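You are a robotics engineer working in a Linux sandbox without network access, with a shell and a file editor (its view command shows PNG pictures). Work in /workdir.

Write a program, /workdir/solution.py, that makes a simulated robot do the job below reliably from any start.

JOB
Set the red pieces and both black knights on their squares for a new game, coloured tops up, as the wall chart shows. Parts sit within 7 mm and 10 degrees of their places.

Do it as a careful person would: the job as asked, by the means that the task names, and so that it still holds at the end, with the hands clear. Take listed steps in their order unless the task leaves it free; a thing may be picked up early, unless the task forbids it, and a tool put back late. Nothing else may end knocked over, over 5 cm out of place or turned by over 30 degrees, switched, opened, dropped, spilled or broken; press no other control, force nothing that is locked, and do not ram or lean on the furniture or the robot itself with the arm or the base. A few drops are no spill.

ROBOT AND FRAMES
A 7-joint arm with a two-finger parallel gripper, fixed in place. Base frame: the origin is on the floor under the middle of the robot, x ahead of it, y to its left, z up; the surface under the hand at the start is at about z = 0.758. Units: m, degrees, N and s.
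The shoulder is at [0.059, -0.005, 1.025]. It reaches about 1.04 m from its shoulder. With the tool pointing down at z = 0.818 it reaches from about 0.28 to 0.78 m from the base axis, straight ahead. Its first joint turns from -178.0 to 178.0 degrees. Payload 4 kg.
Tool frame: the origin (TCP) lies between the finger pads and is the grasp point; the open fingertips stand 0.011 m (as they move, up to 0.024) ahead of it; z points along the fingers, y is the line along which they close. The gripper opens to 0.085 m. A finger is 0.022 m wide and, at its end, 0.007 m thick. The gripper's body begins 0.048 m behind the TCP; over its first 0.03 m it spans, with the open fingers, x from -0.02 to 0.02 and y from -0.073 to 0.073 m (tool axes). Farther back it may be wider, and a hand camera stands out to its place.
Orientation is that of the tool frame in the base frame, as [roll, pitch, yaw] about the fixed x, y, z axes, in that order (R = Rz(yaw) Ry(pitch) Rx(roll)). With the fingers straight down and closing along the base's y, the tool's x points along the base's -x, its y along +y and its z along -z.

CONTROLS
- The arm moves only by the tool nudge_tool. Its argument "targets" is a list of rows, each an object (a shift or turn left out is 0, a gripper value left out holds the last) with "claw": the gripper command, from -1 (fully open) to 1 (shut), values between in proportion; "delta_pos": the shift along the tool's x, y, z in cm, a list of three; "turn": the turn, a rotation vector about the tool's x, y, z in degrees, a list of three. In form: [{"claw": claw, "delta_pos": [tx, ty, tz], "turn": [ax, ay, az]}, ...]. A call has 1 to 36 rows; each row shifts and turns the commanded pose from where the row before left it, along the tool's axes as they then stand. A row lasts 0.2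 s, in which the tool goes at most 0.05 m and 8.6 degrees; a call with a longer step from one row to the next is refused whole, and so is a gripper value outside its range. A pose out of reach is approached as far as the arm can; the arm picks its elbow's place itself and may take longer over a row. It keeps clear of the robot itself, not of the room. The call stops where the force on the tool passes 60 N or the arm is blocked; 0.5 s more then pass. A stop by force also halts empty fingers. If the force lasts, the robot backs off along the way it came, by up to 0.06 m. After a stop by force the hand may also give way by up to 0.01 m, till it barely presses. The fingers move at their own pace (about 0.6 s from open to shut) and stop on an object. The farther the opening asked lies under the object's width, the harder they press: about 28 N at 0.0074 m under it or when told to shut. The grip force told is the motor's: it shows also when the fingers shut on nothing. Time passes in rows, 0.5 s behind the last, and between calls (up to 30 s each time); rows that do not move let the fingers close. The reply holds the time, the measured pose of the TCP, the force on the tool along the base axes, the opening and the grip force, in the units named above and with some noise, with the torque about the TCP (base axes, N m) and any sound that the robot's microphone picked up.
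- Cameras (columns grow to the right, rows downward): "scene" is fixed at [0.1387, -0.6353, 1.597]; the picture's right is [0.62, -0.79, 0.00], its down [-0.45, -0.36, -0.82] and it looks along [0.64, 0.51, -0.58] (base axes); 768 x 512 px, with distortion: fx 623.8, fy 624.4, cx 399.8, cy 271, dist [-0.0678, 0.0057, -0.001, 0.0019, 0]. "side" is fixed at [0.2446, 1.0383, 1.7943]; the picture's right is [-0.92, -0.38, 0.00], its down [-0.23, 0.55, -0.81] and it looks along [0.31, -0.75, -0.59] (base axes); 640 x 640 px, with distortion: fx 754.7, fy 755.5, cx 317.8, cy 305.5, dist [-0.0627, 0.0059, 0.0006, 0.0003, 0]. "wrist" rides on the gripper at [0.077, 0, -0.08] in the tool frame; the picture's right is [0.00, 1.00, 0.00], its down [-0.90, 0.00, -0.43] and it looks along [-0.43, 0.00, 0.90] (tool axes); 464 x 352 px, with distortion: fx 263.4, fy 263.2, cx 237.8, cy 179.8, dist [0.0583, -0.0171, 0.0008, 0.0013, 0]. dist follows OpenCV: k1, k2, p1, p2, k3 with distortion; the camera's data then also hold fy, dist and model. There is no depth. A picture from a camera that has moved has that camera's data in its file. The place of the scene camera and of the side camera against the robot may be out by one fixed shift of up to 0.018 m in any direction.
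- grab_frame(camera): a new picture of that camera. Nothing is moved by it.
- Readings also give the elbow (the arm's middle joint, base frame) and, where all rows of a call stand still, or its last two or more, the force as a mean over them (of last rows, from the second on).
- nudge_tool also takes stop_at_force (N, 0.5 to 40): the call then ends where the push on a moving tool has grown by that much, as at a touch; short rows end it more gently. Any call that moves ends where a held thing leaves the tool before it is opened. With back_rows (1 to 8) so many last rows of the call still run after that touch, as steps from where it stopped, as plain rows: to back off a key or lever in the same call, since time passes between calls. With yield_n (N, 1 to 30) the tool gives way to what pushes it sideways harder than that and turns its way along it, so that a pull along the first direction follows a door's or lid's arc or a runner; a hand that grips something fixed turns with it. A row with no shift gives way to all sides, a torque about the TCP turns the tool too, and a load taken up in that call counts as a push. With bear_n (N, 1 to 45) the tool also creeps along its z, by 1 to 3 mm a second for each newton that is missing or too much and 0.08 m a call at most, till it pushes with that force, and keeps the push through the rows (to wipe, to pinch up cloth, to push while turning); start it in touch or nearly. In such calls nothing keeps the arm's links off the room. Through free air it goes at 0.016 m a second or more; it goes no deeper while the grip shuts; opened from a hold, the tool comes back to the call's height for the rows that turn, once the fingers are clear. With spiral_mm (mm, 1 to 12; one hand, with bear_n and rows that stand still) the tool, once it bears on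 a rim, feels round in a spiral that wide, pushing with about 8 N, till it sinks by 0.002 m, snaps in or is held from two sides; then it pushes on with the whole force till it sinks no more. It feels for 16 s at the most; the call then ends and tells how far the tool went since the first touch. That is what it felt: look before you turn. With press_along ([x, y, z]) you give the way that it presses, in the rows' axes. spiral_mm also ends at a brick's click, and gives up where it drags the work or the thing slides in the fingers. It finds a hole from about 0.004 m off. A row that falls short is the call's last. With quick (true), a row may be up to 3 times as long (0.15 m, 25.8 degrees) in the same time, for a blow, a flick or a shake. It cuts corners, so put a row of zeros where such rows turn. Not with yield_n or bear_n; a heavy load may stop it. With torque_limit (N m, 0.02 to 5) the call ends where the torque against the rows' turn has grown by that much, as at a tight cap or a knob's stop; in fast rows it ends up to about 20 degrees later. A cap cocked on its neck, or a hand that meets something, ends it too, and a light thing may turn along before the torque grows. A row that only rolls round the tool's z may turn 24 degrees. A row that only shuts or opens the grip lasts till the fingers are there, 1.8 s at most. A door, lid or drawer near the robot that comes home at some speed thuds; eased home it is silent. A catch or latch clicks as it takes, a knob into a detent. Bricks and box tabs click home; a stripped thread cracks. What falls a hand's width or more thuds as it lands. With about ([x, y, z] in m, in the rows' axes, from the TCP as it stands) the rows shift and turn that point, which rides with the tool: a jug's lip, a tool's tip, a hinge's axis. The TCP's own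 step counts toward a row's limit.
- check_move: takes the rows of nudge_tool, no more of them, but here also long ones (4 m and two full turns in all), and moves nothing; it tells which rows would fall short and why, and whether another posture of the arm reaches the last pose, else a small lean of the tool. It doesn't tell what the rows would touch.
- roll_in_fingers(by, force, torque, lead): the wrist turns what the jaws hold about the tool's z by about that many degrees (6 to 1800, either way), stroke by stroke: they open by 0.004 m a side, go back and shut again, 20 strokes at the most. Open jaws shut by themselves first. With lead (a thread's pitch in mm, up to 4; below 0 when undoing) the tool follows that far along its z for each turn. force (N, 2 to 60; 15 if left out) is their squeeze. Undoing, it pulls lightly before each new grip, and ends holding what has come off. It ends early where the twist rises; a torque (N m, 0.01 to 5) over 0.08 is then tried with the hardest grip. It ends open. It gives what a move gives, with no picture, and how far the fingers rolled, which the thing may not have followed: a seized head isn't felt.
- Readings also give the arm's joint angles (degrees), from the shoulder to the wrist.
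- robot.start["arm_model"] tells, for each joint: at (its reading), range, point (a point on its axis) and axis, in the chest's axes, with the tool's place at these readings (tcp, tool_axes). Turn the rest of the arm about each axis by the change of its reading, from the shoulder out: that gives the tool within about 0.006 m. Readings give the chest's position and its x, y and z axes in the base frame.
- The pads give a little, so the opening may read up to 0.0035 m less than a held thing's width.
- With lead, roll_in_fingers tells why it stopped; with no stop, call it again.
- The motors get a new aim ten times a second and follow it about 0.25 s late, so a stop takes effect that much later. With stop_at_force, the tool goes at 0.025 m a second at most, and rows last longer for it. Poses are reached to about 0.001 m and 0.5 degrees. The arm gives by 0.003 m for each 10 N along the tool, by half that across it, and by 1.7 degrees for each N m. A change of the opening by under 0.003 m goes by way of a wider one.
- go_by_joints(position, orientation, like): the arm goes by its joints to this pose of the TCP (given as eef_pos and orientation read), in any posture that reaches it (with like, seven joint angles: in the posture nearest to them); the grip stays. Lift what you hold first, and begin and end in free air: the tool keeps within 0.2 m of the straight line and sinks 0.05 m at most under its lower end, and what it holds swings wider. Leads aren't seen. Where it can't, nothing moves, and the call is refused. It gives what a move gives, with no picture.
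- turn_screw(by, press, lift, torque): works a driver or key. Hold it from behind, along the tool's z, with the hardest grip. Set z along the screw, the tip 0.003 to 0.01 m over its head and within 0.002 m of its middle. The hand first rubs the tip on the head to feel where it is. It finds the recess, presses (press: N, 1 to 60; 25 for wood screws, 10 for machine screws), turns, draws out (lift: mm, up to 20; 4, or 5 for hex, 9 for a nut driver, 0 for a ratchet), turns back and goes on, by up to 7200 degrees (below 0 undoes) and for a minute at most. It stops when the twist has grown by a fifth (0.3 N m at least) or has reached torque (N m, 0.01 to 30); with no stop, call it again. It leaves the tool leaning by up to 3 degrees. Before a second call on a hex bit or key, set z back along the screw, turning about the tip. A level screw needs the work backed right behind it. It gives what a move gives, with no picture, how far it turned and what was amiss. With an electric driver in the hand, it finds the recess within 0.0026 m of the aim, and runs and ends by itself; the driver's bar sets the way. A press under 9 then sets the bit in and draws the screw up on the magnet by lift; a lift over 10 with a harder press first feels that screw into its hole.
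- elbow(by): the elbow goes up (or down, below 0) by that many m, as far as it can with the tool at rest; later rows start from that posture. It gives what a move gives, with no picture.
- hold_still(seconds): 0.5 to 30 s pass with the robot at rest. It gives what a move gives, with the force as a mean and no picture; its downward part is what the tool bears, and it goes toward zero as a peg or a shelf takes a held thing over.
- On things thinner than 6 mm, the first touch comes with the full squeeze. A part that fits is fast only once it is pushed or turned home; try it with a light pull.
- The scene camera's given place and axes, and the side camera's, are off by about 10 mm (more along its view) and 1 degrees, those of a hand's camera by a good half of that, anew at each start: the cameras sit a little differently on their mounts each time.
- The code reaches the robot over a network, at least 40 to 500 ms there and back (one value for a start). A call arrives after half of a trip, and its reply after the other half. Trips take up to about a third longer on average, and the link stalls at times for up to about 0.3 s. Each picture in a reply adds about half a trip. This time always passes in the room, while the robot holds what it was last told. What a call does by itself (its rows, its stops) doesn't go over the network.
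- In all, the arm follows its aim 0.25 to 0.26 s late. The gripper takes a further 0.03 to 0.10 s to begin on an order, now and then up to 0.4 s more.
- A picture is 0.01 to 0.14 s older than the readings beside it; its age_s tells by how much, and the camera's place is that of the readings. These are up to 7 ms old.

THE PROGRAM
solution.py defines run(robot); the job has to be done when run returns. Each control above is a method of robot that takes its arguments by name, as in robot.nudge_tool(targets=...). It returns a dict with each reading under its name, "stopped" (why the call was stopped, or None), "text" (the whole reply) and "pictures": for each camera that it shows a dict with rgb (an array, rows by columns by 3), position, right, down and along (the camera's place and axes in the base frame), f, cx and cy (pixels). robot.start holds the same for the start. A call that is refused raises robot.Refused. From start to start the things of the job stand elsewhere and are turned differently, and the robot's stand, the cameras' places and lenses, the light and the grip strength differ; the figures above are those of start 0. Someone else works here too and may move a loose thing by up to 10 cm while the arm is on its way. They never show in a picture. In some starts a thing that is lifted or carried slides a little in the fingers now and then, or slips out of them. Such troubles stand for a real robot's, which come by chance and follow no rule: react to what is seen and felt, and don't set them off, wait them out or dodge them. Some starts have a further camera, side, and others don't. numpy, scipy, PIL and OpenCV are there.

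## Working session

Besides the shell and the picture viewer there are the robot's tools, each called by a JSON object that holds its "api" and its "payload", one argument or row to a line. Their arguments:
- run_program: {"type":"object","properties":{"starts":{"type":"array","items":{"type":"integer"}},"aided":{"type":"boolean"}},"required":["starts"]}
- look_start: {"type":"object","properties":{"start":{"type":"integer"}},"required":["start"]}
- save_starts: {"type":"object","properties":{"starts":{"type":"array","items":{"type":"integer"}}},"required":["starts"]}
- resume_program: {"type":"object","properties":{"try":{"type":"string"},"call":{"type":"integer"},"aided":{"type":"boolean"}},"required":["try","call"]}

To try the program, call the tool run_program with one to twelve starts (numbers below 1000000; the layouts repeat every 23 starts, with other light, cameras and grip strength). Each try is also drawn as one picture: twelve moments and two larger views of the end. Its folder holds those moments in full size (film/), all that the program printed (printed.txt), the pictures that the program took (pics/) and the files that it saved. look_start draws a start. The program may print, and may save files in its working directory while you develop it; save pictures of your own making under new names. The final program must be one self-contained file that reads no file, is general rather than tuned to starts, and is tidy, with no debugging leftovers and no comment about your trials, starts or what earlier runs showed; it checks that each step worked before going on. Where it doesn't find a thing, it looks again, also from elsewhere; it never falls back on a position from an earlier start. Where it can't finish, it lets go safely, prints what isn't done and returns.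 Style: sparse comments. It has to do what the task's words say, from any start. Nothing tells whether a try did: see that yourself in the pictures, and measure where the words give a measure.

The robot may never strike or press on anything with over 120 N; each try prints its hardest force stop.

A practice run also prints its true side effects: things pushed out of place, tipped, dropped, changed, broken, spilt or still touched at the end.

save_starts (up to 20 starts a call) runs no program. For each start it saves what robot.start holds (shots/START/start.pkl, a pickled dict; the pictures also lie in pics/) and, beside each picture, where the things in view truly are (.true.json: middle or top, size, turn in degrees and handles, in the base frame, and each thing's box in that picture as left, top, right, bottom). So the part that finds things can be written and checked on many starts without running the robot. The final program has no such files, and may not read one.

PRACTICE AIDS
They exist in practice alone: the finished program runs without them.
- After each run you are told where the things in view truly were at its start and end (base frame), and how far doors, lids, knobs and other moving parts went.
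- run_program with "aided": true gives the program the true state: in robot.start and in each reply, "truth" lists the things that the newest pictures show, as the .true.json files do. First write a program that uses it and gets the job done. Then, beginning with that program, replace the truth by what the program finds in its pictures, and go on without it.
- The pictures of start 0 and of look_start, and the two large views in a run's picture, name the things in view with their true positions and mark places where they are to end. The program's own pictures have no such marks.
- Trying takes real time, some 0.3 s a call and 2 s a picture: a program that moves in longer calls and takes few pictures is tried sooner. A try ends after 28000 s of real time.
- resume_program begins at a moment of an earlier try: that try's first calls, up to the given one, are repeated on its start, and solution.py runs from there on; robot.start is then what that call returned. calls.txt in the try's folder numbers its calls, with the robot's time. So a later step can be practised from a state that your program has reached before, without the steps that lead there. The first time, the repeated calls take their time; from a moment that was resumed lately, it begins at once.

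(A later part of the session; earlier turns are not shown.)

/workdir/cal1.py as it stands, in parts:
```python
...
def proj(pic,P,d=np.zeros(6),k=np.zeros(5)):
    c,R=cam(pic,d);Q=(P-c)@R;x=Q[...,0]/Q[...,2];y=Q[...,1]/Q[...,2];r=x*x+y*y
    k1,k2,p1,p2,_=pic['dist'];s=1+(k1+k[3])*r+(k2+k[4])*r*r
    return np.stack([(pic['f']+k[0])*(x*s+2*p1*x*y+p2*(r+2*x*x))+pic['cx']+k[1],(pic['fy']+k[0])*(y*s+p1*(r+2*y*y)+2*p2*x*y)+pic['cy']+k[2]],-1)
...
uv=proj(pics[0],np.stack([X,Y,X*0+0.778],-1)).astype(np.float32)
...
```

View /workdir/v/a.png

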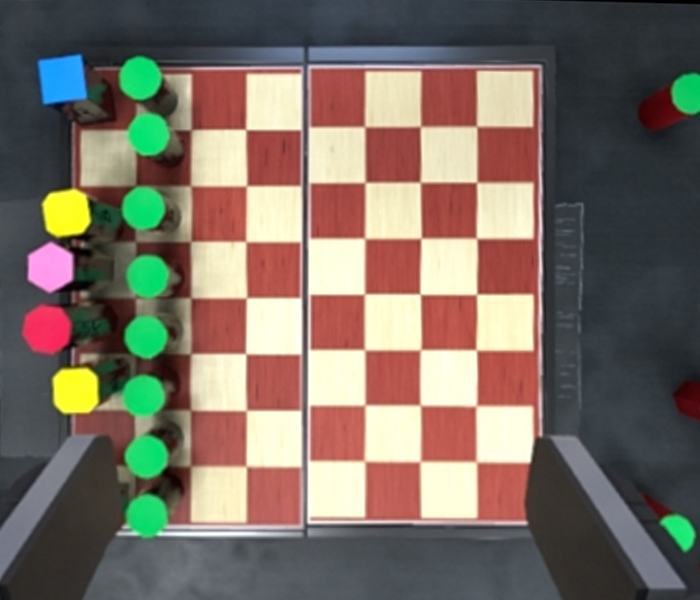

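```bash
cd /workdir; cat > cal2.py <<'E'
exec(open('cal1.py').read().split('for (m,_)')[0])
# params: d(6), bx,by,bz,yaw,pitch_x,pitch_y,gap
IJ=np.array([(i,j) for i in range(-3,4) for j in (-3,-2,-1,1,2,3)],float)
def pts(b):
    u=IJ[:,0]*b[4];v=IJ[:,1]*b[5]+np.sign(IJ[:,1])*b[6]/2
    c,s=np.cos(b[3]),np.sin(b[3]);return np.stack([b[0]+c*u-s*v,b[1]+s*u+c*v,u*0+b[2]],-1)
x=np.r_[np.zeros(6),0.85-297*0.0005,0.35-305*0.0005,0.778,0,0.028,0.028,0.0045,np.zeros(5)]
for it in range(3):
    obs=[]
    for n,p in enumerate(pics):
        g=p['rgb'][:,:,1].astype(np.float32)
        P=pts(x[6:13]);uv=proj(p,P,x[:6],x[13:])
        for k in range(len(P)):
            if not(10<uv[k,0]<454 and 10<uv[k,1]<342):continue
            q=cv2.cornerSubPix(g,uv[k].astype(np.float32).reshape(1,1,2),(5,5),(-1,-1),(3,30,0.01))[0,0]
            o=np.array([[1,1,0],[-1,-1,0],[1,-1,0],[-1,1,0]])*0.005
            w=proj(p,P[k]+o,x[:6],x[13:])+q-uv[k]
            v=cv2.remap(g,w[None,:,0].astype(np.float32),w[None,:,1].astype(np.float32),1)[0]
            if abs(v[0]-v[1])<25 and abs(v[2]-v[3])<25 and abs(v[0]-v[2])>70: obs.append((n,k,q))
    def res(x,w=1e3):
        P=pts(x[6:13]);U=[proj(p,P,x[:6],x[13:]) for p in pics]
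        return np.r_[np.concatenate([U[n][k]-q for n,k,q in obs]),x[13:]*w]
    s=least_squares(res,x,loss='soft_l1',f_scale=0.3,x_scale='jac');x=s.x
    print(len(obs),np.sqrt(np.mean(s.fun**2)),x[:3]*1000,np.degrees(x[3:6]),x[6:9],np.degrees(x[9]),x[10:13]*1000)
r=s.fun[:-5].reshape(-1,2);N=np.array([o[0] for o in obs])
for n in range(len(pics)):
    if (N==n).any():print(n,(N==n).sum(),r[N==n].mean(0),r[N==n].std(0))
s=least_squares(lambda x:res(x,1e-3),x,loss='soft_l1',f_scale=0.3,x_scale='jac');x=s.x
print(np.sqrt(np.mean(s.fun**2)),x[:3]*1000,np.degrees(x[3:6]),x[6:9],np.degrees(x[9]),x[10:13]*1000,x[13:])
r=s.fun[:-5].reshape(-1,2)
for n in range(len(pics)):
    if (N==n).any():print(n,(N==n).sum(),r[N==n].mean(0),r[N==n].std(0))
K=np.array([o[1] for o in obs])
E
python3 cal2.py runs/004_start0/log.pkl
```

```text
198 1.2144083738028602 [0.821  3.0302 0.3921] [ 0.0309 -0.5864 -0.1071] [0.6998 0.1992 0.7766] 0.1231655298779319 [27.9903 28.0008  3.4548]
227 0.8680960762436686 [0.8729 3.3996 0.3422] [ 0.0534 -0.6257 -0.106 ] [0.6996 0.1994 0.7767] 0.146822392178233 [27.9745 27.9781  3.4976]
227 0.8679940061535806 [0.873  3.3998 0.3422] [ 0.0533 -0.6257 -0.1059] [0.6996 0.1994 0.7767] 0.14685363768859255 [27.9745 27.9781  3.4974]
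0 28 [ 0.09   -0.2866] [0.1965 0.801 ]
1 19 [0.0502 0.0216] [0.1849 0.1111]
2 10 [ 0.2434 -0.8601] [0.1535 0.8834]
3 23 [ 0.0079 -0.5065] [0.232  1.2053]
4 28 [0.6032 0.0952] [1.2443 0.2762]
5 28 [-0.0403 -0.2937] [0.2634 0.981 ]
6 28 [-0.3178 -0.2062] [1.0454 0.3838]
7 26 [-0.3829 -0.106 ] [0.3465 0.7306]
8 10 [-0.4173 -0.9837] [0.2209 0.923 ]
9 19 [ 0.0286 -1.0784] [0.2521 1.3976]
12 8 [ 0.2337 -0.9226] [0.3155 1.9586]
0.8630222124222484 [0.9358 3.2477 1.3221] [ 0.1561 -0.5979 -0.1026] [0.6996 0.1994 0.7767] 0.14564153116203096 [27.9769 27.9733  3.4866] [-1.2963  0.241  -0.6931 -0.0007  0.0044]
0 28 [ 0.0724 -0.2947] [0.2344 0.8203]
1 19 [ 0.0739 -0.009 ] [0.1822 0.1084]
2 10 [ 0.1286 -0.8793] [0.1819 0.8783]
3 23 [-0.0104 -0.4738] [0.2456 1.2101]
4 28 [0.595  0.0797] [1.2328 0.2731]
5 28 [-0.0443 -0.283 ] [0.2772 0.9769]
6 28 [-0.331  -0.2032] [1.0293 0.3774]
7 26 [-0.3249 -0.1002] [0.3471 0.7259]
8 10 [-0.2711 -0.9214] [0.1961 0.9269]
9 19 [ 0.09  -1.068] [0.2757 1.3803]
12 8 [ 0.1578 -0.9407] [0.3732 2.0028]
```

```bash
cd /workdir; cat >> cal2.py <<'E'
P0=pts(x[6:13]);Q=np.array([o[2] for o in obs])
def res2(y):
    P=P0.copy();P[:,:2]+=y[7:].reshape(-1,2);P[:,2]+=y[6]
    U=np.array([proj(p,P,y[:6]) for p in pics])
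    return np.r_[(U[N,K]-Q).ravel(),y[7:]*10]
s=least_squares(res2,np.r_[x[:6],np.zeros(1+2*len(P0))],loss='soft_l1',f_scale=0.3,x_scale='jac');y=s.x
r=s.fun[:2*len(Q)].reshape(-1,2)
print('free',r.std(0),y[:3]*1000,np.degrees(y[3:6]),y[6]+x[8])
for n in range(len(pics)):
    if (N==n).any():print(n,(N==n).sum(),r[N==n].mean(0),r[N==n].std(0))
P=P0[:,:2]+y[7:].reshape(-1,2)-x[6:8];c,s_=np.cos(x[9]),np.sin(x[9]);P=P@np.array([[c,-s_],[s_,c]])
print((P[:,0]*1000).reshape(7,6).round(1));print((P[:,1]*1000).reshape(7,6).round(1));print(np.bincount(K,minlength=42).reshape(7,6))
E
python3 cal2.py runs/004_start0/log.pkl | sed -n '/free/,$p'
```

```text
free [0.1645 0.1239] [0.8827 3.4737 0.2842] [ 0.0592 -0.6372 -0.0939] 0.7768305420817794
0 28 [0.0912 0.0093] [0.132 0.086]
1 19 [ 0.0316 -0.0499] [0.1012 0.0857]
2 10 [ 0.1697 -0.0658] [0.0751 0.0455]
3 23 [-0.0435 -0.0394] [0.1153 0.0855]
4 28 [0.0628 0.0846] [0.0862 0.1085]
5 28 [0.013  0.0987] [0.1188 0.0738]
6 28 [ 0.1314 -0.109 ] [0.104  0.0968]
7 26 [-0.2833  0.0928] [0.0401 0.0474]
8 10 [-0.1709 -0.2804] [0.0964 0.1059]
9 19 [-0.0826  0.0039] [0.1274 0.0511]
12 8 [-0.0063  0.0011] [0.0871 0.0732]
[[-83.9 -83.9 -83.7 -86.3 -83.9 -86.1]
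 [-55.9 -55.8 -55.8 -58.2 -56.  -57.8]
 [-27.9 -27.8 -27.8 -29.8 -28.  -28. ]
 [  0.    0.1   0.2  -1.7  -1.5   0. ]
 [ 28.   28.   28.1  26.6  28.   28. ]
 [ 56.   56.   56.1  54.7  56.   55. ]
 [ 84.   84.1  84.1  83.   83.9  82.8]]
[[-85.4 -57.4 -29.4  30.1  57.7  86. ]
 [-85.5 -57.5 -29.5  30.1  57.7  85.9]
 [-85.5 -57.6 -29.6  29.9  57.7  85.7]
 [-85.7 -57.7 -29.7  29.8  57.5  85.7]
 [-85.8 -57.8 -29.8  29.7  57.7  85.7]
 [-85.8 -57.9 -29.9  29.6  57.7  85.6]
 [-85.9 -57.9 -29.9  29.7  57.7  85.6]]
[[ 7  9 10  8  0  1]
 [ 8  9 10  8  0  1]
 [ 7  8  9  7  0  0]
 [ 7  7  9  9  1  0]
 [ 7  8  8  9  0  0]
 [ 7  8  8  9  0  1]
 [ 6  7  6  7  0  1]]
```

```bash
cd /workdir; cat > solution.py <<'E'
import numpy as np,pickle,time
from scipy.spatial.transform import Rotation as Rot
def tool(yaw,tilt):
    return Rot.from_euler('z',yaw,degrees=True).as_matrix()@Rot.from_euler('y',-tilt,degrees=True).as_matrix()@np.diag([1.,-1,-1])
def run(robot):
    log=[]
    st={'r':robot.start}
    def eul(R): return Rot.from_matrix(R).as_euler('xyz',degrees=True).tolist()
    def move(p,R,claw=None,step=0.045):
        p0,R0=st['c'];p=np.array(p);rv=Rot.from_matrix(R0.T@R).as_rotvec(degrees=True)
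        n=int(max(np.linalg.norm(p-p0)/step,np.linalg.norm(rv)/8))+1
        rows=[]
        for i in range(n):
            Ri=R0@Rot.from_rotvec(rv*i/n,degrees=True).as_matrix()
            row={'delta_pos':(Ri.T@(p-p0)/n*100).tolist(),'turn':(rv/n).tolist()}
            if claw is not None: row['claw']=claw
            rows.append(row)
        r=st['r']=robot.nudge_tool(targets=rows);st['c']=(p,R)
        R1=Rot.from_euler('xyz',r['orientation'],degrees=True).as_matrix()
        print('err',((r['eef_pos']-p)*1000).round(1),Rot.from_matrix(R.T@R1).as_rotvec(degrees=True).round(2),r['joint angles'],r['stopped'] or '',[k for k in r if 'reach' in k])
    def look(c='wrist'):
        r=robot.grab_frame(camera=c);log.append((st['r'],r))
    y=max(t['centre'][1] for t in robot.start['truth'])+0.175
    st['c']=(np.array([0.5,0.1,1.0]),tool(0,10))
    r=robot.go_by_joints(position=[0.5,0.1,1.0],orientation=eul(tool(0,10)),like=[10,25,0,80,0,65,0]);print(r['time_s'],r['joint angles'],r['eef_pos'],r['orientation'])
    move([0.66,y,0.95],tool(0,20));look()
    move([0.70,y-0.07,0.87],tool(70,10));look()
    move([0.69,y-0.05,0.86],tool(0,0));look()
    move([0.68,y-0.03,0.87],tool(-70,10));look()
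    move([0.64,y-0.07,0.88],tool(0,32));look()
    move([0.66,y-0.26,0.95],tool(0,20));look()
    move([0.60,y-0.26,0.87],tool(0,15),claw=0.3);look()
    move([0.62,y+0.14,0.93],tool(15,20),claw=-1);look()
    move([0.66,y+0.08,0.89],tool(0,20));look()
    pickle.dump(log,open('log.pkl','wb'))
E
```

```text
(no output)
```

{"api": "run_program", "payload": {
  "starts": [2,9,18,21,22,37],
  "aided": true
}}

```text
start 2: the program ran to its end; ended at 28 s after 19 calls; force stops 0; side effects: none; picture: runs/005_start2/film.png
truly, at the start (base frame, m): chess pawn middle [0.545, 0.011, 0.773], turned 29.0 degrees; chess pawn middle [0.532, 0.08, 0.773], turned -86.0 degrees; chess pawn middle [0.772, 0.056, 0.773], turned 140.0 degrees; chess pawn middle [0.702, -0.045, 0.773], turned -28.0 degrees; chess pawn middle [0.755, 0.116, 0.773], turned -136.0 degrees; chess pawn middle [0.702, 0.03, 0.773], turned -167.0 degrees; chess pawn middle [0.784, -0.043, 0.773], turned -81.0 degrees; chess pawn middle [0.662, 0.052, 0.773], turned 9.0 degrees; chess rook middle [0.817, 0.081, 0.775], turned -110.0 degrees; chess knight middle [0.619, 0.049, 0.778], turned -34.0 degrees; chess bishop middle [0.696, 0.11, 0.778], turned 111.0 degrees; chess queen middle [0.57, 0.075, 0.781], turned 55.0 degrees; chess king middle [0.633, 0.109, 0.783], turned 132.0 degrees; chess bishop middle [0.574, -0.067, 0.778], turned -28.0 degrees; chess knight middle [0.619, -0.025, 0.778], turned -55.0 degrees; chess rook middle [0.662, -0.053, 0.775], turned 82.0 degrees
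truly, at the end (base frame, m): chess pawn middle [0.545, 0.011, 0.773], turned 29.0 degrees; chess pawn middle [0.532, 0.08, 0.773], turned -86.0 degrees; chess pawn middle [0.772, 0.056, 0.773], turned 140.0 degrees; chess pawn middle [0.702, -0.045, 0.773], turned -28.0 degrees; chess pawn middle [0.755, 0.116, 0.773], turned -136.0 degrees; chess pawn middle [0.702, 0.03, 0.773], turned -167.0 degrees; chess pawn middle [0.784, -0.043, 0.773], turned -81.0 degrees; chess pawn middle [0.662, 0.052, 0.773], turned 9.0 degrees; chess rook middle [0.817, 0.081, 0.775], turned -110.0 degrees; chess knight middle [0.619, 0.049, 0.778], turned -34.0 degrees; chess bishop middle [0.696, 0.11, 0.778], turned 111.0 degrees; chess queen middle [0.57, 0.075, 0.781], turned 55.0 degrees; chess king middle [0.633, 0.109, 0.783], turned 132.0 degrees; chess bishop middle [0.574, -0.067, 0.778], turned -28.0 degrees; chess knight middle [0.619, -0.025, 0.778], turned -55.0 degrees; chess rook middle [0.662, -0.053, 0.775], turned 82.0 degrees
7.5 [14.8, 15.1, 0.8, 98.5, 2.4, 56.5, -15.2] [0.4999, 0.1, 0.9999] [-179.8, -10.1, 0.0]
err [ 0.2 -1.4 -0.8] [0.07 0.   0.09] [30.8, 40.9, 1.3, 68.2, 11.1, 53.9, -35.3]  []
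err [-0.1  0.1 -0.6] [ 0.22  0.2  -0.1 ] [6.0, 57.3, -24.9, 51.6, 13.8, 67.7, 46.7]  []
err [ 0.1 -0.2  0. ] [-0.1  0.1  0.3] [19.2, 60.7, -5.3, 40.9, 4.9, 78.5, -23.1]  []
err [ 0.1  0.2 -1.1] [-0.03 -0.2   0.2 ] [31.0, 61.0, 12.9, 39.4, -1.5, 81.0, -94.5]  []
err [ 0.2 -0.4  0.2] [-0.01  0.    0.17] [33.5, 36.1, 8.7, 99.0, 29.8, 18.7, -54.0]  []
err [-1.3  0.4  0.8] [0.47 0.   0.09] [-6.4, 31.8, -15.3, 86.4, 13.7, 43.3, -13.7]  []
err [ 0.   0.  -0.1] [0. 0. 0.] [-5.0, 33.6, -13.0, 98.9, 15.2, 34.0, -16.5]  []
err [ 0.4 -0.6  1. ] [-0.37 -0.1   0.19] [36.7, 48.0, -10.7, 58.5, 20.7, 57.7, -36.6]  []
err [ 0.1 -0.5 -0.1] [0.17 0.   0.09] [33.5, 50.7, -7.1, 60.5, 21.4, 54.5, -47.6]  []

start 9: the program ran to its end; ended at 27 s after 19 calls; force stops 0; side effects: none; picture: runs/005_start9/film.png
truly, at the start (base frame, m): chess pawn middle [0.779, -0.04, 0.773], turned -28.0 degrees; chess pawn middle [0.564, -0.131, 0.773], turned -122.0 degrees; chess pawn middle [0.604, -0.028, 0.773], turned 91.0 degrees; chess pawn middle [0.717, -0.154, 0.773], turned -29.0 degrees; chess pawn middle [0.821, 0.037, 0.773], turned 177.0 degrees; chess pawn middle [0.706, -0.075, 0.773], turned 107.0 degrees; chess pawn middle [0.819, -0.017, 0.773], turned 171.0 degrees; chess pawn middle [0.682, 0.009, 0.773], turned -80.0 degrees; chess rook middle [0.556, -0.017, 0.775], turned 38.0 degrees; chess knight middle [0.65, -0.154, 0.778], turned -175.0 degrees; chess bishop middle [0.654, -0.106, 0.778], turned -101.0 degrees; chess queen middle [0.551, -0.06, 0.781], turned -70.0 degrees; chess king middle [0.752, 0.017, 0.783], turned -78.0 degrees; chess bishop middle [0.6, -0.069, 0.778], turned -75.0 degrees; chess knight middle [0.715, 0.011, 0.778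], turned 97.0 degrees; chess rook middle [0.746, -0.092, 0.775], turned -89.0 degrees
truly, at the end (base frame, m): chess pawn middle [0.779, -0.04, 0.773], turned -28.0 degrees; chess pawn middle [0.564, -0.131, 0.773], turned -122.0 degrees; chess pawn middle [0.604, -0.028, 0.773], turned 91.0 degrees; chess pawn middle [0.717, -0.154, 0.773], turned -29.0 degrees; chess pawn middle [0.821, 0.037, 0.773], turned 177.0 degrees; chess pawn middle [0.706, -0.075, 0.773], turned 107.0 degrees; chess pawn middle [0.819, -0.017, 0.773], turned 171.0 degrees; chess pawn middle [0.682, 0.009, 0.773], turned -80.0 degrees; chess rook middle [0.556, -0.017, 0.775], turned 38.0 degrees; chess knight middle [0.65, -0.154, 0.778], turned -175.0 degrees; chess bishop middle [0.654, -0.106, 0.778], turned -101.0 degrees; chess queen middle [0.551, -0.06, 0.781], turned -70.0 degrees; chess king middle [0.752, 0.017, 0.783], turned -78.0 degrees; chess bishop middle [0.6, -0.069, 0.778], turned -75.0 degrees; chess knight middle [0.715, 0.011, 0.778], turned 97.0 degrees; chess rook middle [0.746, -0.092, 0.775], turned -89.0 degrees
9.2 [11.1, 15.4, -4.1, 98.3, 4.5, 56.7, -16.9] [0.5, 0.0999, 0.9995] [179.9, -10.1, 0.3]
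err [-1.4  0.4  0.3] [-0.23 -0.4   0.09] [23.8, 36.3, 1.1, 76.5, 9.4, 49.5, -28.2]  []
err [ 0.  -1.1  1.1] [-0.04  0.3   0.2 ] [-2.2, 54.7, -25.3, 57.3, 13.0, 65.6, 52.9]  []
err [-1.   0.5  0.1] [ 0.1  0.1 -0. ] [12.7, 56.1, -4.5, 50.8, 3.8, 73.1, -16.3]  []
err [-0.3  0.1 -0.1] [0.07 0.   0.2 ] [27.3, 55.1, 16.2, 52.7, -3.3, 72.9, -87.1]  []
err [-1.1  0.1 -1.3] [-0.1  0.3  0. ] [25.3, 33.2, 9.3, 105.8, 25.0, 11.7, -42.1]  []
err [-1.2  1.4 -0.3] [ 0.1  0.3 -0. ] [-17.7, 32.5, -19.3, 86.3, 13.4, 42.9, -5.2]  []
err [-1.3  1.1 -1.2] [-0.05 -0.    0.19] [-17.1, 34.2, -16.8, 98.8, 14.8, 33.9, -7.1]  []
err [0.4 1.  0.5] [-0.37 -0.1   0.19] [28.4, 41.5, -13.4, 72.0, 21.6, 50.5, -33.8]  []
err [ 0.3 -0.3 -1.5] [-0.03 -0.2   0.09] [26.7, 45.0, -7.1, 72.5, 20.8, 47.3, -43.2]  []

start 18: the program ran to its end; ended at 27 s after 19 calls; force stops 0; side effects: none; picture: runs/005_start18/film.png
truly, at the start (base frame, m): chess pawn middle [0.734, -0.053, 0.773], turned -78.0 degrees; chess pawn middle [0.641, -0.101, 0.773], turned 121.0 degrees; chess pawn middle [0.722, -0.17, 0.773], turned -115.0 degrees; chess pawn middle [0.724, -0.102, 0.773], turned -73.0 degrees; chess pawn middle [0.612, -0.143, 0.773], turned 171.0 degrees; chess pawn middle [0.562, -0.031, 0.773], turned -1.0 degrees; chess pawn middle [0.667, -0.014, 0.773], turned -151.0 degrees; chess pawn middle [0.721, -0.011, 0.773], turned -114.0 degrees; chess rook middle [0.668, -0.055, 0.775], turned 17.0 degrees; chess knight middle [0.784, -0.075, 0.778], turned -99.0 degrees; chess bishop middle [0.622, -0.027, 0.778], turned -160.0 degrees; chess queen middle [0.78, -0.17, 0.781], turned 70.0 degrees; chess king middle [0.608, 0.023, 0.783], turned 165.0 degrees; chess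 bishop middle [0.814, 0.018, 0.778], turned -14.0 degrees; chess knight middle [0.57, -0.143, 0.778], turned -37.0 degrees; chess rook middle [0.563, -0.078, 0.775], turned -126.0 degrees
truly, at the end (base frame, m): chess pawn middle [0.734, -0.053, 0.773], turned -78.0 degrees; chess pawn middle [0.641, -0.101, 0.773], turned 121.0 degrees; chess pawn middle [0.722, -0.17, 0.773], turned -115.0 degrees; chess pawn middle [0.724, -0.102, 0.773], turned -73.0 degrees; chess pawn middle [0.612, -0.143, 0.773], turned 171.0 degrees; chess pawn middle [0.562, -0.031, 0.773], turned -1.0 degrees; chess pawn middle [0.667, -0.014, 0.773], turned -151.0 degrees; chess pawn middle [0.721, -0.011, 0.773], turned -114.0 degrees; chess rook middle [0.668, -0.055, 0.775], turned 17.0 degrees; chess knight middle [0.784, -0.075, 0.778], turned -99.0 degrees; chess bishop middle [0.622, -0.027, 0.778], turned -160.0 degrees; chess queen middle [0.78, -0.17, 0.781], turned 70.0 degrees; chess king middle [0.608, 0.023, 0.783], turned 165.0 degrees; chess bishop middle [0.814, 0.018, 0.778], turned -14.0 degrees; chess knight middle [0.57, -0.143, 0.778], turned -37.0 degrees; chess rook middle [0.563, -0.078, 0.775], turned -126.0 degrees
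8.1 [13.8, 15.4, -0.8, 98.3, 3.4, 56.7, -16.3] [0.4996, 0.1002, 0.9994] [179.9, -10.0, -0.1]
err [-1.5  1.1 -1.1] [-0.23 -0.    0.09] [23.0, 35.5, 1.7, 78.4, 8.8, 47.9, -26.7]  []
err [-1.4 -0.2  1.3] [ 0.3  0.2 -0. ] [-3.4, 54.4, -24.9, 57.7, 12.3, 65.9, 54.6]  []
err [-0.2  0.5  0.3] [-0.1 -0.1  0.3] [11.8, 55.8, -3.7, 51.4, 3.3, 73.0, -15.1]  []
err [0.2 0.6 0.5] [0.27 0.1  0.2 ] [26.7, 54.2, 17.1, 54.6, -4.0, 71.6, -85.6]  []
err [ 0.3 -0.7 -0.1] [ 0.  0. -0.] [21.9, 32.7, 7.3, 106.1, 25.3, 11.6, -40.3]  []
err [-0.2  0.9  0.5] [ 0.03  0.   -0.09] [-19.0, 32.9, -19.1, 85.3, 12.5, 43.8, -2.9]  []
err [-0.9 -0.8 -1.5] [0.15 0.3  0.19] [-19.3, 34.4, -16.9, 98.7, 13.8, 33.5, -4.2]  []
err [-1.7 -0.6 -3.9] [-0.5 -0.2 -0. ] [26.5, 40.6, -14.4, 74.9, 22.5, 48.8, -33.6]  []
err [ 0.4  0.6 -3.7] [ 0.4 -0.2  0. ] [24.6, 44.3, -8.3, 74.6, 21.5, 45.6, -42.6]  []

start 21: the program ran to its end; ended at 34 s after 19 calls; force stops 0; side effects: none; picture: runs/005_start21/film.png
truly, at the start (base frame, m): chess pawn middle [0.711, -0.172, 0.773], turned -55.0 degrees; chess pawn middle [0.625, 0.019, 0.773], turned 153.0 degrees; chess pawn middle [0.683, -0.09, 0.773], turned -108.0 degrees; chess pawn middle [0.614, -0.107, 0.773], turned -39.0 degrees; chess pawn middle [0.789, -0.045, 0.773], turned -93.0 degrees; chess pawn middle [0.731, -0.103, 0.773], turned -171.0 degrees; chess pawn middle [0.772, -0.101, 0.773], turned -42.0 degrees; chess pawn middle [0.549, -0.023, 0.773], turned -146.0 degrees; chess rook middle [0.75, -0.014, 0.775], turned 127.0 degrees; chess knight middle [0.666, 0.005, 0.778], turned -86.0 degrees; chess bishop middle [0.704, -0.035, 0.778], turned 37.0 degrees; chess queen middle [0.609, -0.163, 0.781], turned -18.0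 degrees; chess king middle [0.555, -0.063, 0.783], turned 86.0 degrees; chess bishop middle [0.835, -0.02, 0.778], turned -33.0 degrees; chess knight middle [0.591, -0.022, 0.778], turned -40.0 degrees; chess rook middle [0.833, -0.07, 0.775], turned 103.0 degrees
truly, at the end (base frame, m): chess pawn middle [0.711, -0.172, 0.773], turned -55.0 degrees; chess pawn middle [0.625, 0.019, 0.773], turned 153.0 degrees; chess pawn middle [0.683, -0.09, 0.773], turned -108.0 degrees; chess pawn middle [0.614, -0.107, 0.773], turned -39.0 degrees; chess pawn middle [0.789, -0.045, 0.773], turned -93.0 degrees; chess pawn middle [0.731, -0.103, 0.773], turned -171.0 degrees; chess pawn middle [0.772, -0.101, 0.773], turned -42.0 degrees; chess pawn middle [0.549, -0.023, 0.773], turned -146.0 degrees; chess rook middle [0.75, -0.014, 0.775], turned 127.0 degrees; chess knight middle [0.666, 0.005, 0.778], turned -86.0 degrees; chess bishop middle [0.704, -0.035, 0.778], turned 37.0 degrees; chess queen middle [0.609, -0.163, 0.781], turned -18.0 degrees; chess king middle [0.555, -0.063, 0.783], turned 86.0 degrees; chess bishop middle [0.835, -0.02, 0.778], turned -33.0 degrees; chess knight middle [0.591, -0.022, 0.778], turned -40.0 degrees; chess rook middle [0.833, -0.07, 0.775], turned 103.0 degrees
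8.0 [12.3, 15.5, -2.8, 98.2, 4.1, 56.9, -17.0] [0.4997, 0.1002, 0.9998] [179.9, -9.9, -0.1]
err [0.2 0.2 0.8] [ 0.07 -0.1   0.09] [21.2, 35.3, -0.1, 78.3, 9.6, 48.1, -26.6]  []
err [ 0.  -1.1 -0.6] [ 0.32  0.1  -0.1 ] [-4.2, 54.9, -26.2, 57.5, 13.5, 66.1, 54.5]  []
err [-0.3 -0.2  0.3] [0.  0.  0.3] [10.8, 55.6, -4.9, 51.9, 4.2, 72.7, -15.2]  []
err [-0.2 -0.3  0.2] [0.05 0.   0.3 ] [25.8, 54.1, 15.9, 54.8, -3.1, 71.6, -85.7]  []
err [-0.5 -0.5 -0.1] [-0.05  0.    0.08] [21.5, 32.6, 7.3, 106.4, 24.6, 11.4, -39.4]  []
err [-0.9  0.6 -1.2] [ 0.23 -0.2  -0.09] [-19.6, 33.0, -19.2, 85.3, 12.1, 43.8, -2.0]  []
err [-0.8  1.  -0.2] [ 0.07 -0.1   0.1 ] [-20.3, 34.6, -18.2, 98.1, 15.0, 34.5, -4.9]  []
err [ 0.3  1.1 -1.3] [-0.1  -0.2   0.28] [25.8, 40.4, -14.7, 74.7, 22.0, 48.9, -33.0]  []
err [ 0.5  1.  -0.1] [ 0.03 -0.1   0.19] [24.6, 43.9, -8.1, 74.6, 21.3, 46.0, -42.5]  []

start 22: the program ran to its end; ended at 33 s after 19 calls; force stops 0; side effects: none; picture: runs/005_start22/film.png
truly, at the start (base frame, m): chess pawn middle [0.603, -0.075, 0.773], turned 167.0 degrees; chess pawn middle [0.722, -0.14, 0.773], turned 170.0 degrees; chess pawn middle [0.536, -0.13, 0.773], turned 68.0 degrees; chess pawn middle [0.533, -0.056, 0.773], turned -24.0 degrees; chess pawn middle [0.675, -0.145, 0.773], turned -88.0 degrees; chess pawn middle [0.781, 0.013, 0.773], turned -54.0 degrees; chess pawn middle [0.636, -0.152, 0.773], turned -74.0 degrees; chess pawn middle [0.642, -0.042, 0.773], turned 77.0 degrees; chess rook middle [0.834, -0.02, 0.775], turned 53.0 degrees; chess knight middle [0.782, -0.126, 0.778], turned 49.0 degrees; chess bishop middle [0.595, -0.167, 0.778], turned -169.0 degrees; chess queen middle [0.707, -0.053, 0.781],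 turned 150.0 degrees; chess king middle [0.548, 0.019, 0.783], turned 37.0 degrees; chess bishop middle [0.665, 0.017, 0.778], turned -103.0 degrees; chess knight middle [0.654, -0.098, 0.778], turned -160.0 degrees; chess rook middle [0.706, 0.023, 0.775], turned 160.0 degrees
truly, at the end (base frame, m): chess pawn middle [0.603, -0.075, 0.773], turned 167.0 degrees; chess pawn middle [0.722, -0.14, 0.773], turned 170.0 degrees; chess pawn middle [0.536, -0.13, 0.773], turned 68.0 degrees; chess pawn middle [0.533, -0.056, 0.773], turned -24.0 degrees; chess pawn middle [0.675, -0.145, 0.773], turned -88.0 degrees; chess pawn middle [0.781, 0.013, 0.773], turned -54.0 degrees; chess pawn middle [0.636, -0.152, 0.773], turned -74.0 degrees; chess pawn middle [0.642, -0.042, 0.773], turned 77.0 degrees; chess rook middle [0.834, -0.02, 0.775], turned 53.0 degrees; chess knight middle [0.782, -0.126, 0.778], turned 49.0 degrees; chess bishop middle [0.595, -0.167, 0.778], turned -169.0 degrees; chess queen middle [0.707, -0.053, 0.781], turned 150.0 degrees; chess king middle [0.548, 0.019, 0.783], turned 37.0 degrees; chess bishop middle [0.665, 0.017, 0.778], turned -103.0 degrees; chess knight middle [0.654, -0.098, 0.778], turned -160.0 degrees; chess rook middle [0.706, 0.023, 0.775], turned 160.0 degrees
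8.7 [12.8, 15.4, -2.2, 98.2, 4.0, 56.8, -16.4] [0.5002, 0.1002, 1.0002] [179.7, -10.1, 0.3]
err [-0.6 -2.  -0.6] [-0.17 -0.1  -0.09] [21.9, 35.5, 0.5, 78.3, 9.5, 48.1, -26.7]  []
err [-0.4  1.   0. ] [-0.02  0.1   0.1 ] [-3.4, 54.6, -25.6, 57.8, 13.2, 65.5, 53.8]  []
err [-0.6  0.8 -0.7] [ 0.   0.2 -0.1] [11.4, 55.6, -4.6, 52.1, 4.0, 72.3, -15.2]  []
err [ 0.5 -0.2  0. ] [-0.05  0.    0.3 ] [26.2, 54.5, 16.3, 54.0, -3.3, 72.2, -86.0]  []
err [0.2 0.7 0.5] [-0.04  0.   -0.25] [22.4, 32.7, 7.7, 106.0, 24.5, 11.7, -39.6]  []
err [-0.1  2.1 -0.1] [ 0.1  0.  -0. ] [-19.6, 33.0, -20.2, 85.4, 13.3, 43.7, -3.6]  []
err [-0.6  0.7 -0.1] [-0.2 -0.  -0. ] [-19.3, 34.4, -17.5, 98.3, 15.1, 34.4, -5.5]  []
err [-0.1 -0.1 -0.4] [-0.37 -0.1   0.19] [26.6, 40.5, -14.1, 74.3, 21.9, 49.2, -33.1]  []
err [ 0.4 -0.7  0.1] [ 0.1  0.  -0. ] [24.9, 44.0, -7.8, 74.5, 21.1, 46.0, -42.3]  []

start 37: the program ran to its end; ended at 25 s after 19 calls; force stops 0; side effects: none; picture: runs/005_start37/film.png
truly, at the start (base frame, m): chess pawn middle [0.554, -0.189, 0.773], turned -142.0 degrees; chess pawn middle [0.595, -0.103, 0.773], turned -60.0 degrees; chess pawn middle [0.596, -0.204, 0.773], turned 94.0 degrees; chess pawn middle [0.624, -0.05, 0.773], turned 121.0 degrees; chess pawn middle [0.735, -0.221, 0.773], turned 140.0 degrees; chess pawn middle [0.763, -0.014, 0.773], turned 123.0 degrees; chess pawn middle [0.65, -0.205, 0.773], turned -60.0 degrees; chess pawn middle [0.52, -0.052, 0.773], turned 31.0 degrees; chess rook middle [0.639, -0.161, 0.775], turned 79.0 degrees; chess knight middle [0.757, -0.053, 0.778], turned -87.0 degrees; chess bishop middle [0.834, -0.105, 0.778], turned -133.0 degrees; chess queen middle [0.735, -0.171, 0.781],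 turned 138.0 degrees; chess king middle [0.716, -0.066, 0.783], turned -124.0 degrees; chess bishop middle [0.576, -0.062, 0.778], turned -68.0 degrees; chess knight middle [0.816, -0.149, 0.778], turned -59.0 degrees; chess rook middle [0.677, -0.104, 0.775], turned -180.0 degrees
truly, at the end (base frame, m): chess pawn middle [0.554, -0.189, 0.773], turned -142.0 degrees; chess pawn middle [0.595, -0.103, 0.773], turned -60.0 degrees; chess pawn middle [0.596, -0.204, 0.773], turned 94.0 degrees; chess pawn middle [0.624, -0.05, 0.773], turned 121.0 degrees; chess pawn middle [0.735, -0.221, 0.773], turned 140.0 degrees; chess pawn middle [0.763, -0.014, 0.773], turned 123.0 degrees; chess pawn middle [0.65, -0.205, 0.773], turned -60.0 degrees; chess pawn middle [0.52, -0.052, 0.773], turned 31.0 degrees; chess rook middle [0.639, -0.161, 0.775], turned 79.0 degrees; chess knight middle [0.757, -0.053, 0.778], turned -87.0 degrees; chess bishop middle [0.834, -0.105, 0.778], turned -133.0 degrees; chess queen middle [0.735, -0.171, 0.781], turned 138.0 degrees; chess king middle [0.716, -0.066, 0.783], turned -124.0 degrees; chess bishop middle [0.576, -0.062, 0.778], turned -68.0 degrees; chess knight middle [0.816, -0.149, 0.778], turned -59.0 degrees; chess rook middle [0.677, -0.104, 0.775], turned -180.0 degrees
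6.8 [12.7, 15.3, -2.0, 98.2, 3.6, 56.8, -16.4] [0.5, 0.1004, 1.0003] [-179.9, -10.0, -0.1]
err [ 0.1  0.5 -1.7] [-0.07 -0.4   0.19] [18.1, 34.3, 0.3, 80.7, 7.9, 46.6, -22.5]  []
err [-1.  -0.7 -0.6] [-0.05  0.1  -0.3 ] [-7.2, 54.0, -25.5, 59.1, 12.6, 65.3, 57.8]  []
err [-0.4 -0.9 -1.2] [-0.2 -0.   0.1] [8.3, 54.5, -3.9, 54.4, 3.6, 71.2, -11.9]  []
err [-0.8 -0.5 -0.1] [ 0.1  0.1 -0. ] [24.0, 52.5, 17.3, 58.5, -3.9, 69.1, -82.0]  []
err [ 0.5 -0.6 -0.3] [-0.05 -0.1  -0.08] [15.6, 31.9, 5.0, 107.7, 22.4, 9.9, -33.1]  []
err [-1.6 -0.1 -1. ] [ 0.27 -0.1  -0.19] [-24.3, 33.8, -20.8, 84.3, 11.6, 44.3, 2.2]  []
err [-0.6 -1.2 -0.7] [-0.15 -0.1   0.19] [-24.9, 35.5, -19.3, 96.8, 14.8, 35.3, -0.8]  []
err [-0.3 -0.7 -1.5] [-0.27 -0.4   0.19] [21.8, 38.3, -15.8, 79.0, 21.9, 46.8, -30.6]  []
err [ 0.4 -0.8  0.2] [ 0.13 -0.4   0.19] [20.5, 42.2, -9.1, 78.2, 21.2, 44.0, -39.8]  []
```

```bash
cd /workdir; cat > col.py <<'E'
import sys;sys.argv=['',"runs/004_start0/log.pkl"]
exec(open('cal1.py').read().split('pics=[')[0])
import glob,json,collections
D=collections.defaultdict(list)
items=[]
for f in glob.glob('runs/00[45]*/log.pkl'):
    for m,r in pickle.load(open(f,'rb')): items.append((r['pictures']['wrist'],r['truth']))
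for i in range(23):
    items.append((pickle.load(open(f'shots/{i}/start.pkl','rb'))['pictures']['wrist'],json.load(open(f'shots/{i}/pics/000_wrist.true.json'))['things']))
for p,T in items:
    im=cv2.GaussianBlur(p['rgb'],(0,0),1);hsv=cv2.cvtColor(im,cv2.COLOR_RGB2HSV)
    for t in T:
        u=proj(p,np.r_[t['centre'][:2],t['foot_top_z'][1]])
        if not(15<u[0]<449 and 15<u[1]<215):continue
        x,y=u.astype(int);patch=im[y-7:y+8,x-7:x+8].reshape(-1,3).astype(int)
        k=np.argsort(patch.max(1)+patch.sum(1)*0.2)[-30]
        D[t['name']].append(np.r_[hsv[y-7:y+8,x-7:x+8].reshape(-1,3)[k],patch[k]])
for k,v in D.items():
    v=np.array(v,float)
    if k=='chess king': v[:,0]=(v[:,0]+90)%180-90
    print(k,len(v));print(np.percentile(v,[0,5,50,95,100],axis=0).round().astype(int).T.tolist())
ims=[]
for f in sorted(glob.glob('runs/005*/log.pkl')):
    L=pickle.load(open(f,'rb'));ims+=[L[k][1]['pictures']['wrist']['rgb'][:,:,::-1] for k in (6,8)]
cv2.imwrite('v/a.png',np.vstack([np.hstack(ims[k:k+4]) for k in range(0,12,4)]))
E
python3 col.py
```

```text
chess pawn 118
[[20, 71, 74, 74, 75], [54, 201, 236, 252, 254], [125, 138, 174, 212, 230], [1, 2, 13, 33, 206], [125, 138, 174, 212, 230], [59, 69, 87, 111, 162]]
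chess king 17
[[-8, -8, -7, -6, -5], [206, 207, 211, 217, 219], [163, 182, 211, 229, 243], [163, 182, 211, 229, 243], [30, 30, 36, 43, 43], [62, 63, 75, 89, 92]]
chess knight 38
[[19, 117, 120, 122, 173], [30, 80, 186, 190, 192], [57, 139, 176, 214, 231], [38, 39, 51, 77, 225], [37, 40, 50, 75, 197], [57, 138, 175, 208, 231]]
chess bishop 26
[[3, 27, 28, 30, 30], [161, 214, 254, 255, 255], [147, 184, 224, 254, 255], [147, 184, 224, 254, 255], [62, 170, 212, 250, 254], [0, 0, 1, 39, 54]]
chess rook 29
[[103, 103, 104, 105, 105], [40, 212, 236, 254, 254], [45, 178, 235, 255, 255], [1, 1, 17, 39, 45], [42, 91, 125, 160, 164], [45, 178, 235, 255, 255]]
chess queen 10
[[156, 156, 159, 163, 163], [98, 101, 112, 120, 120], [168, 170, 246, 255, 255], [168, 170, 246, 255, 255], [91, 91, 135, 154, 157], [143, 146, 206, 235, 237]]
```

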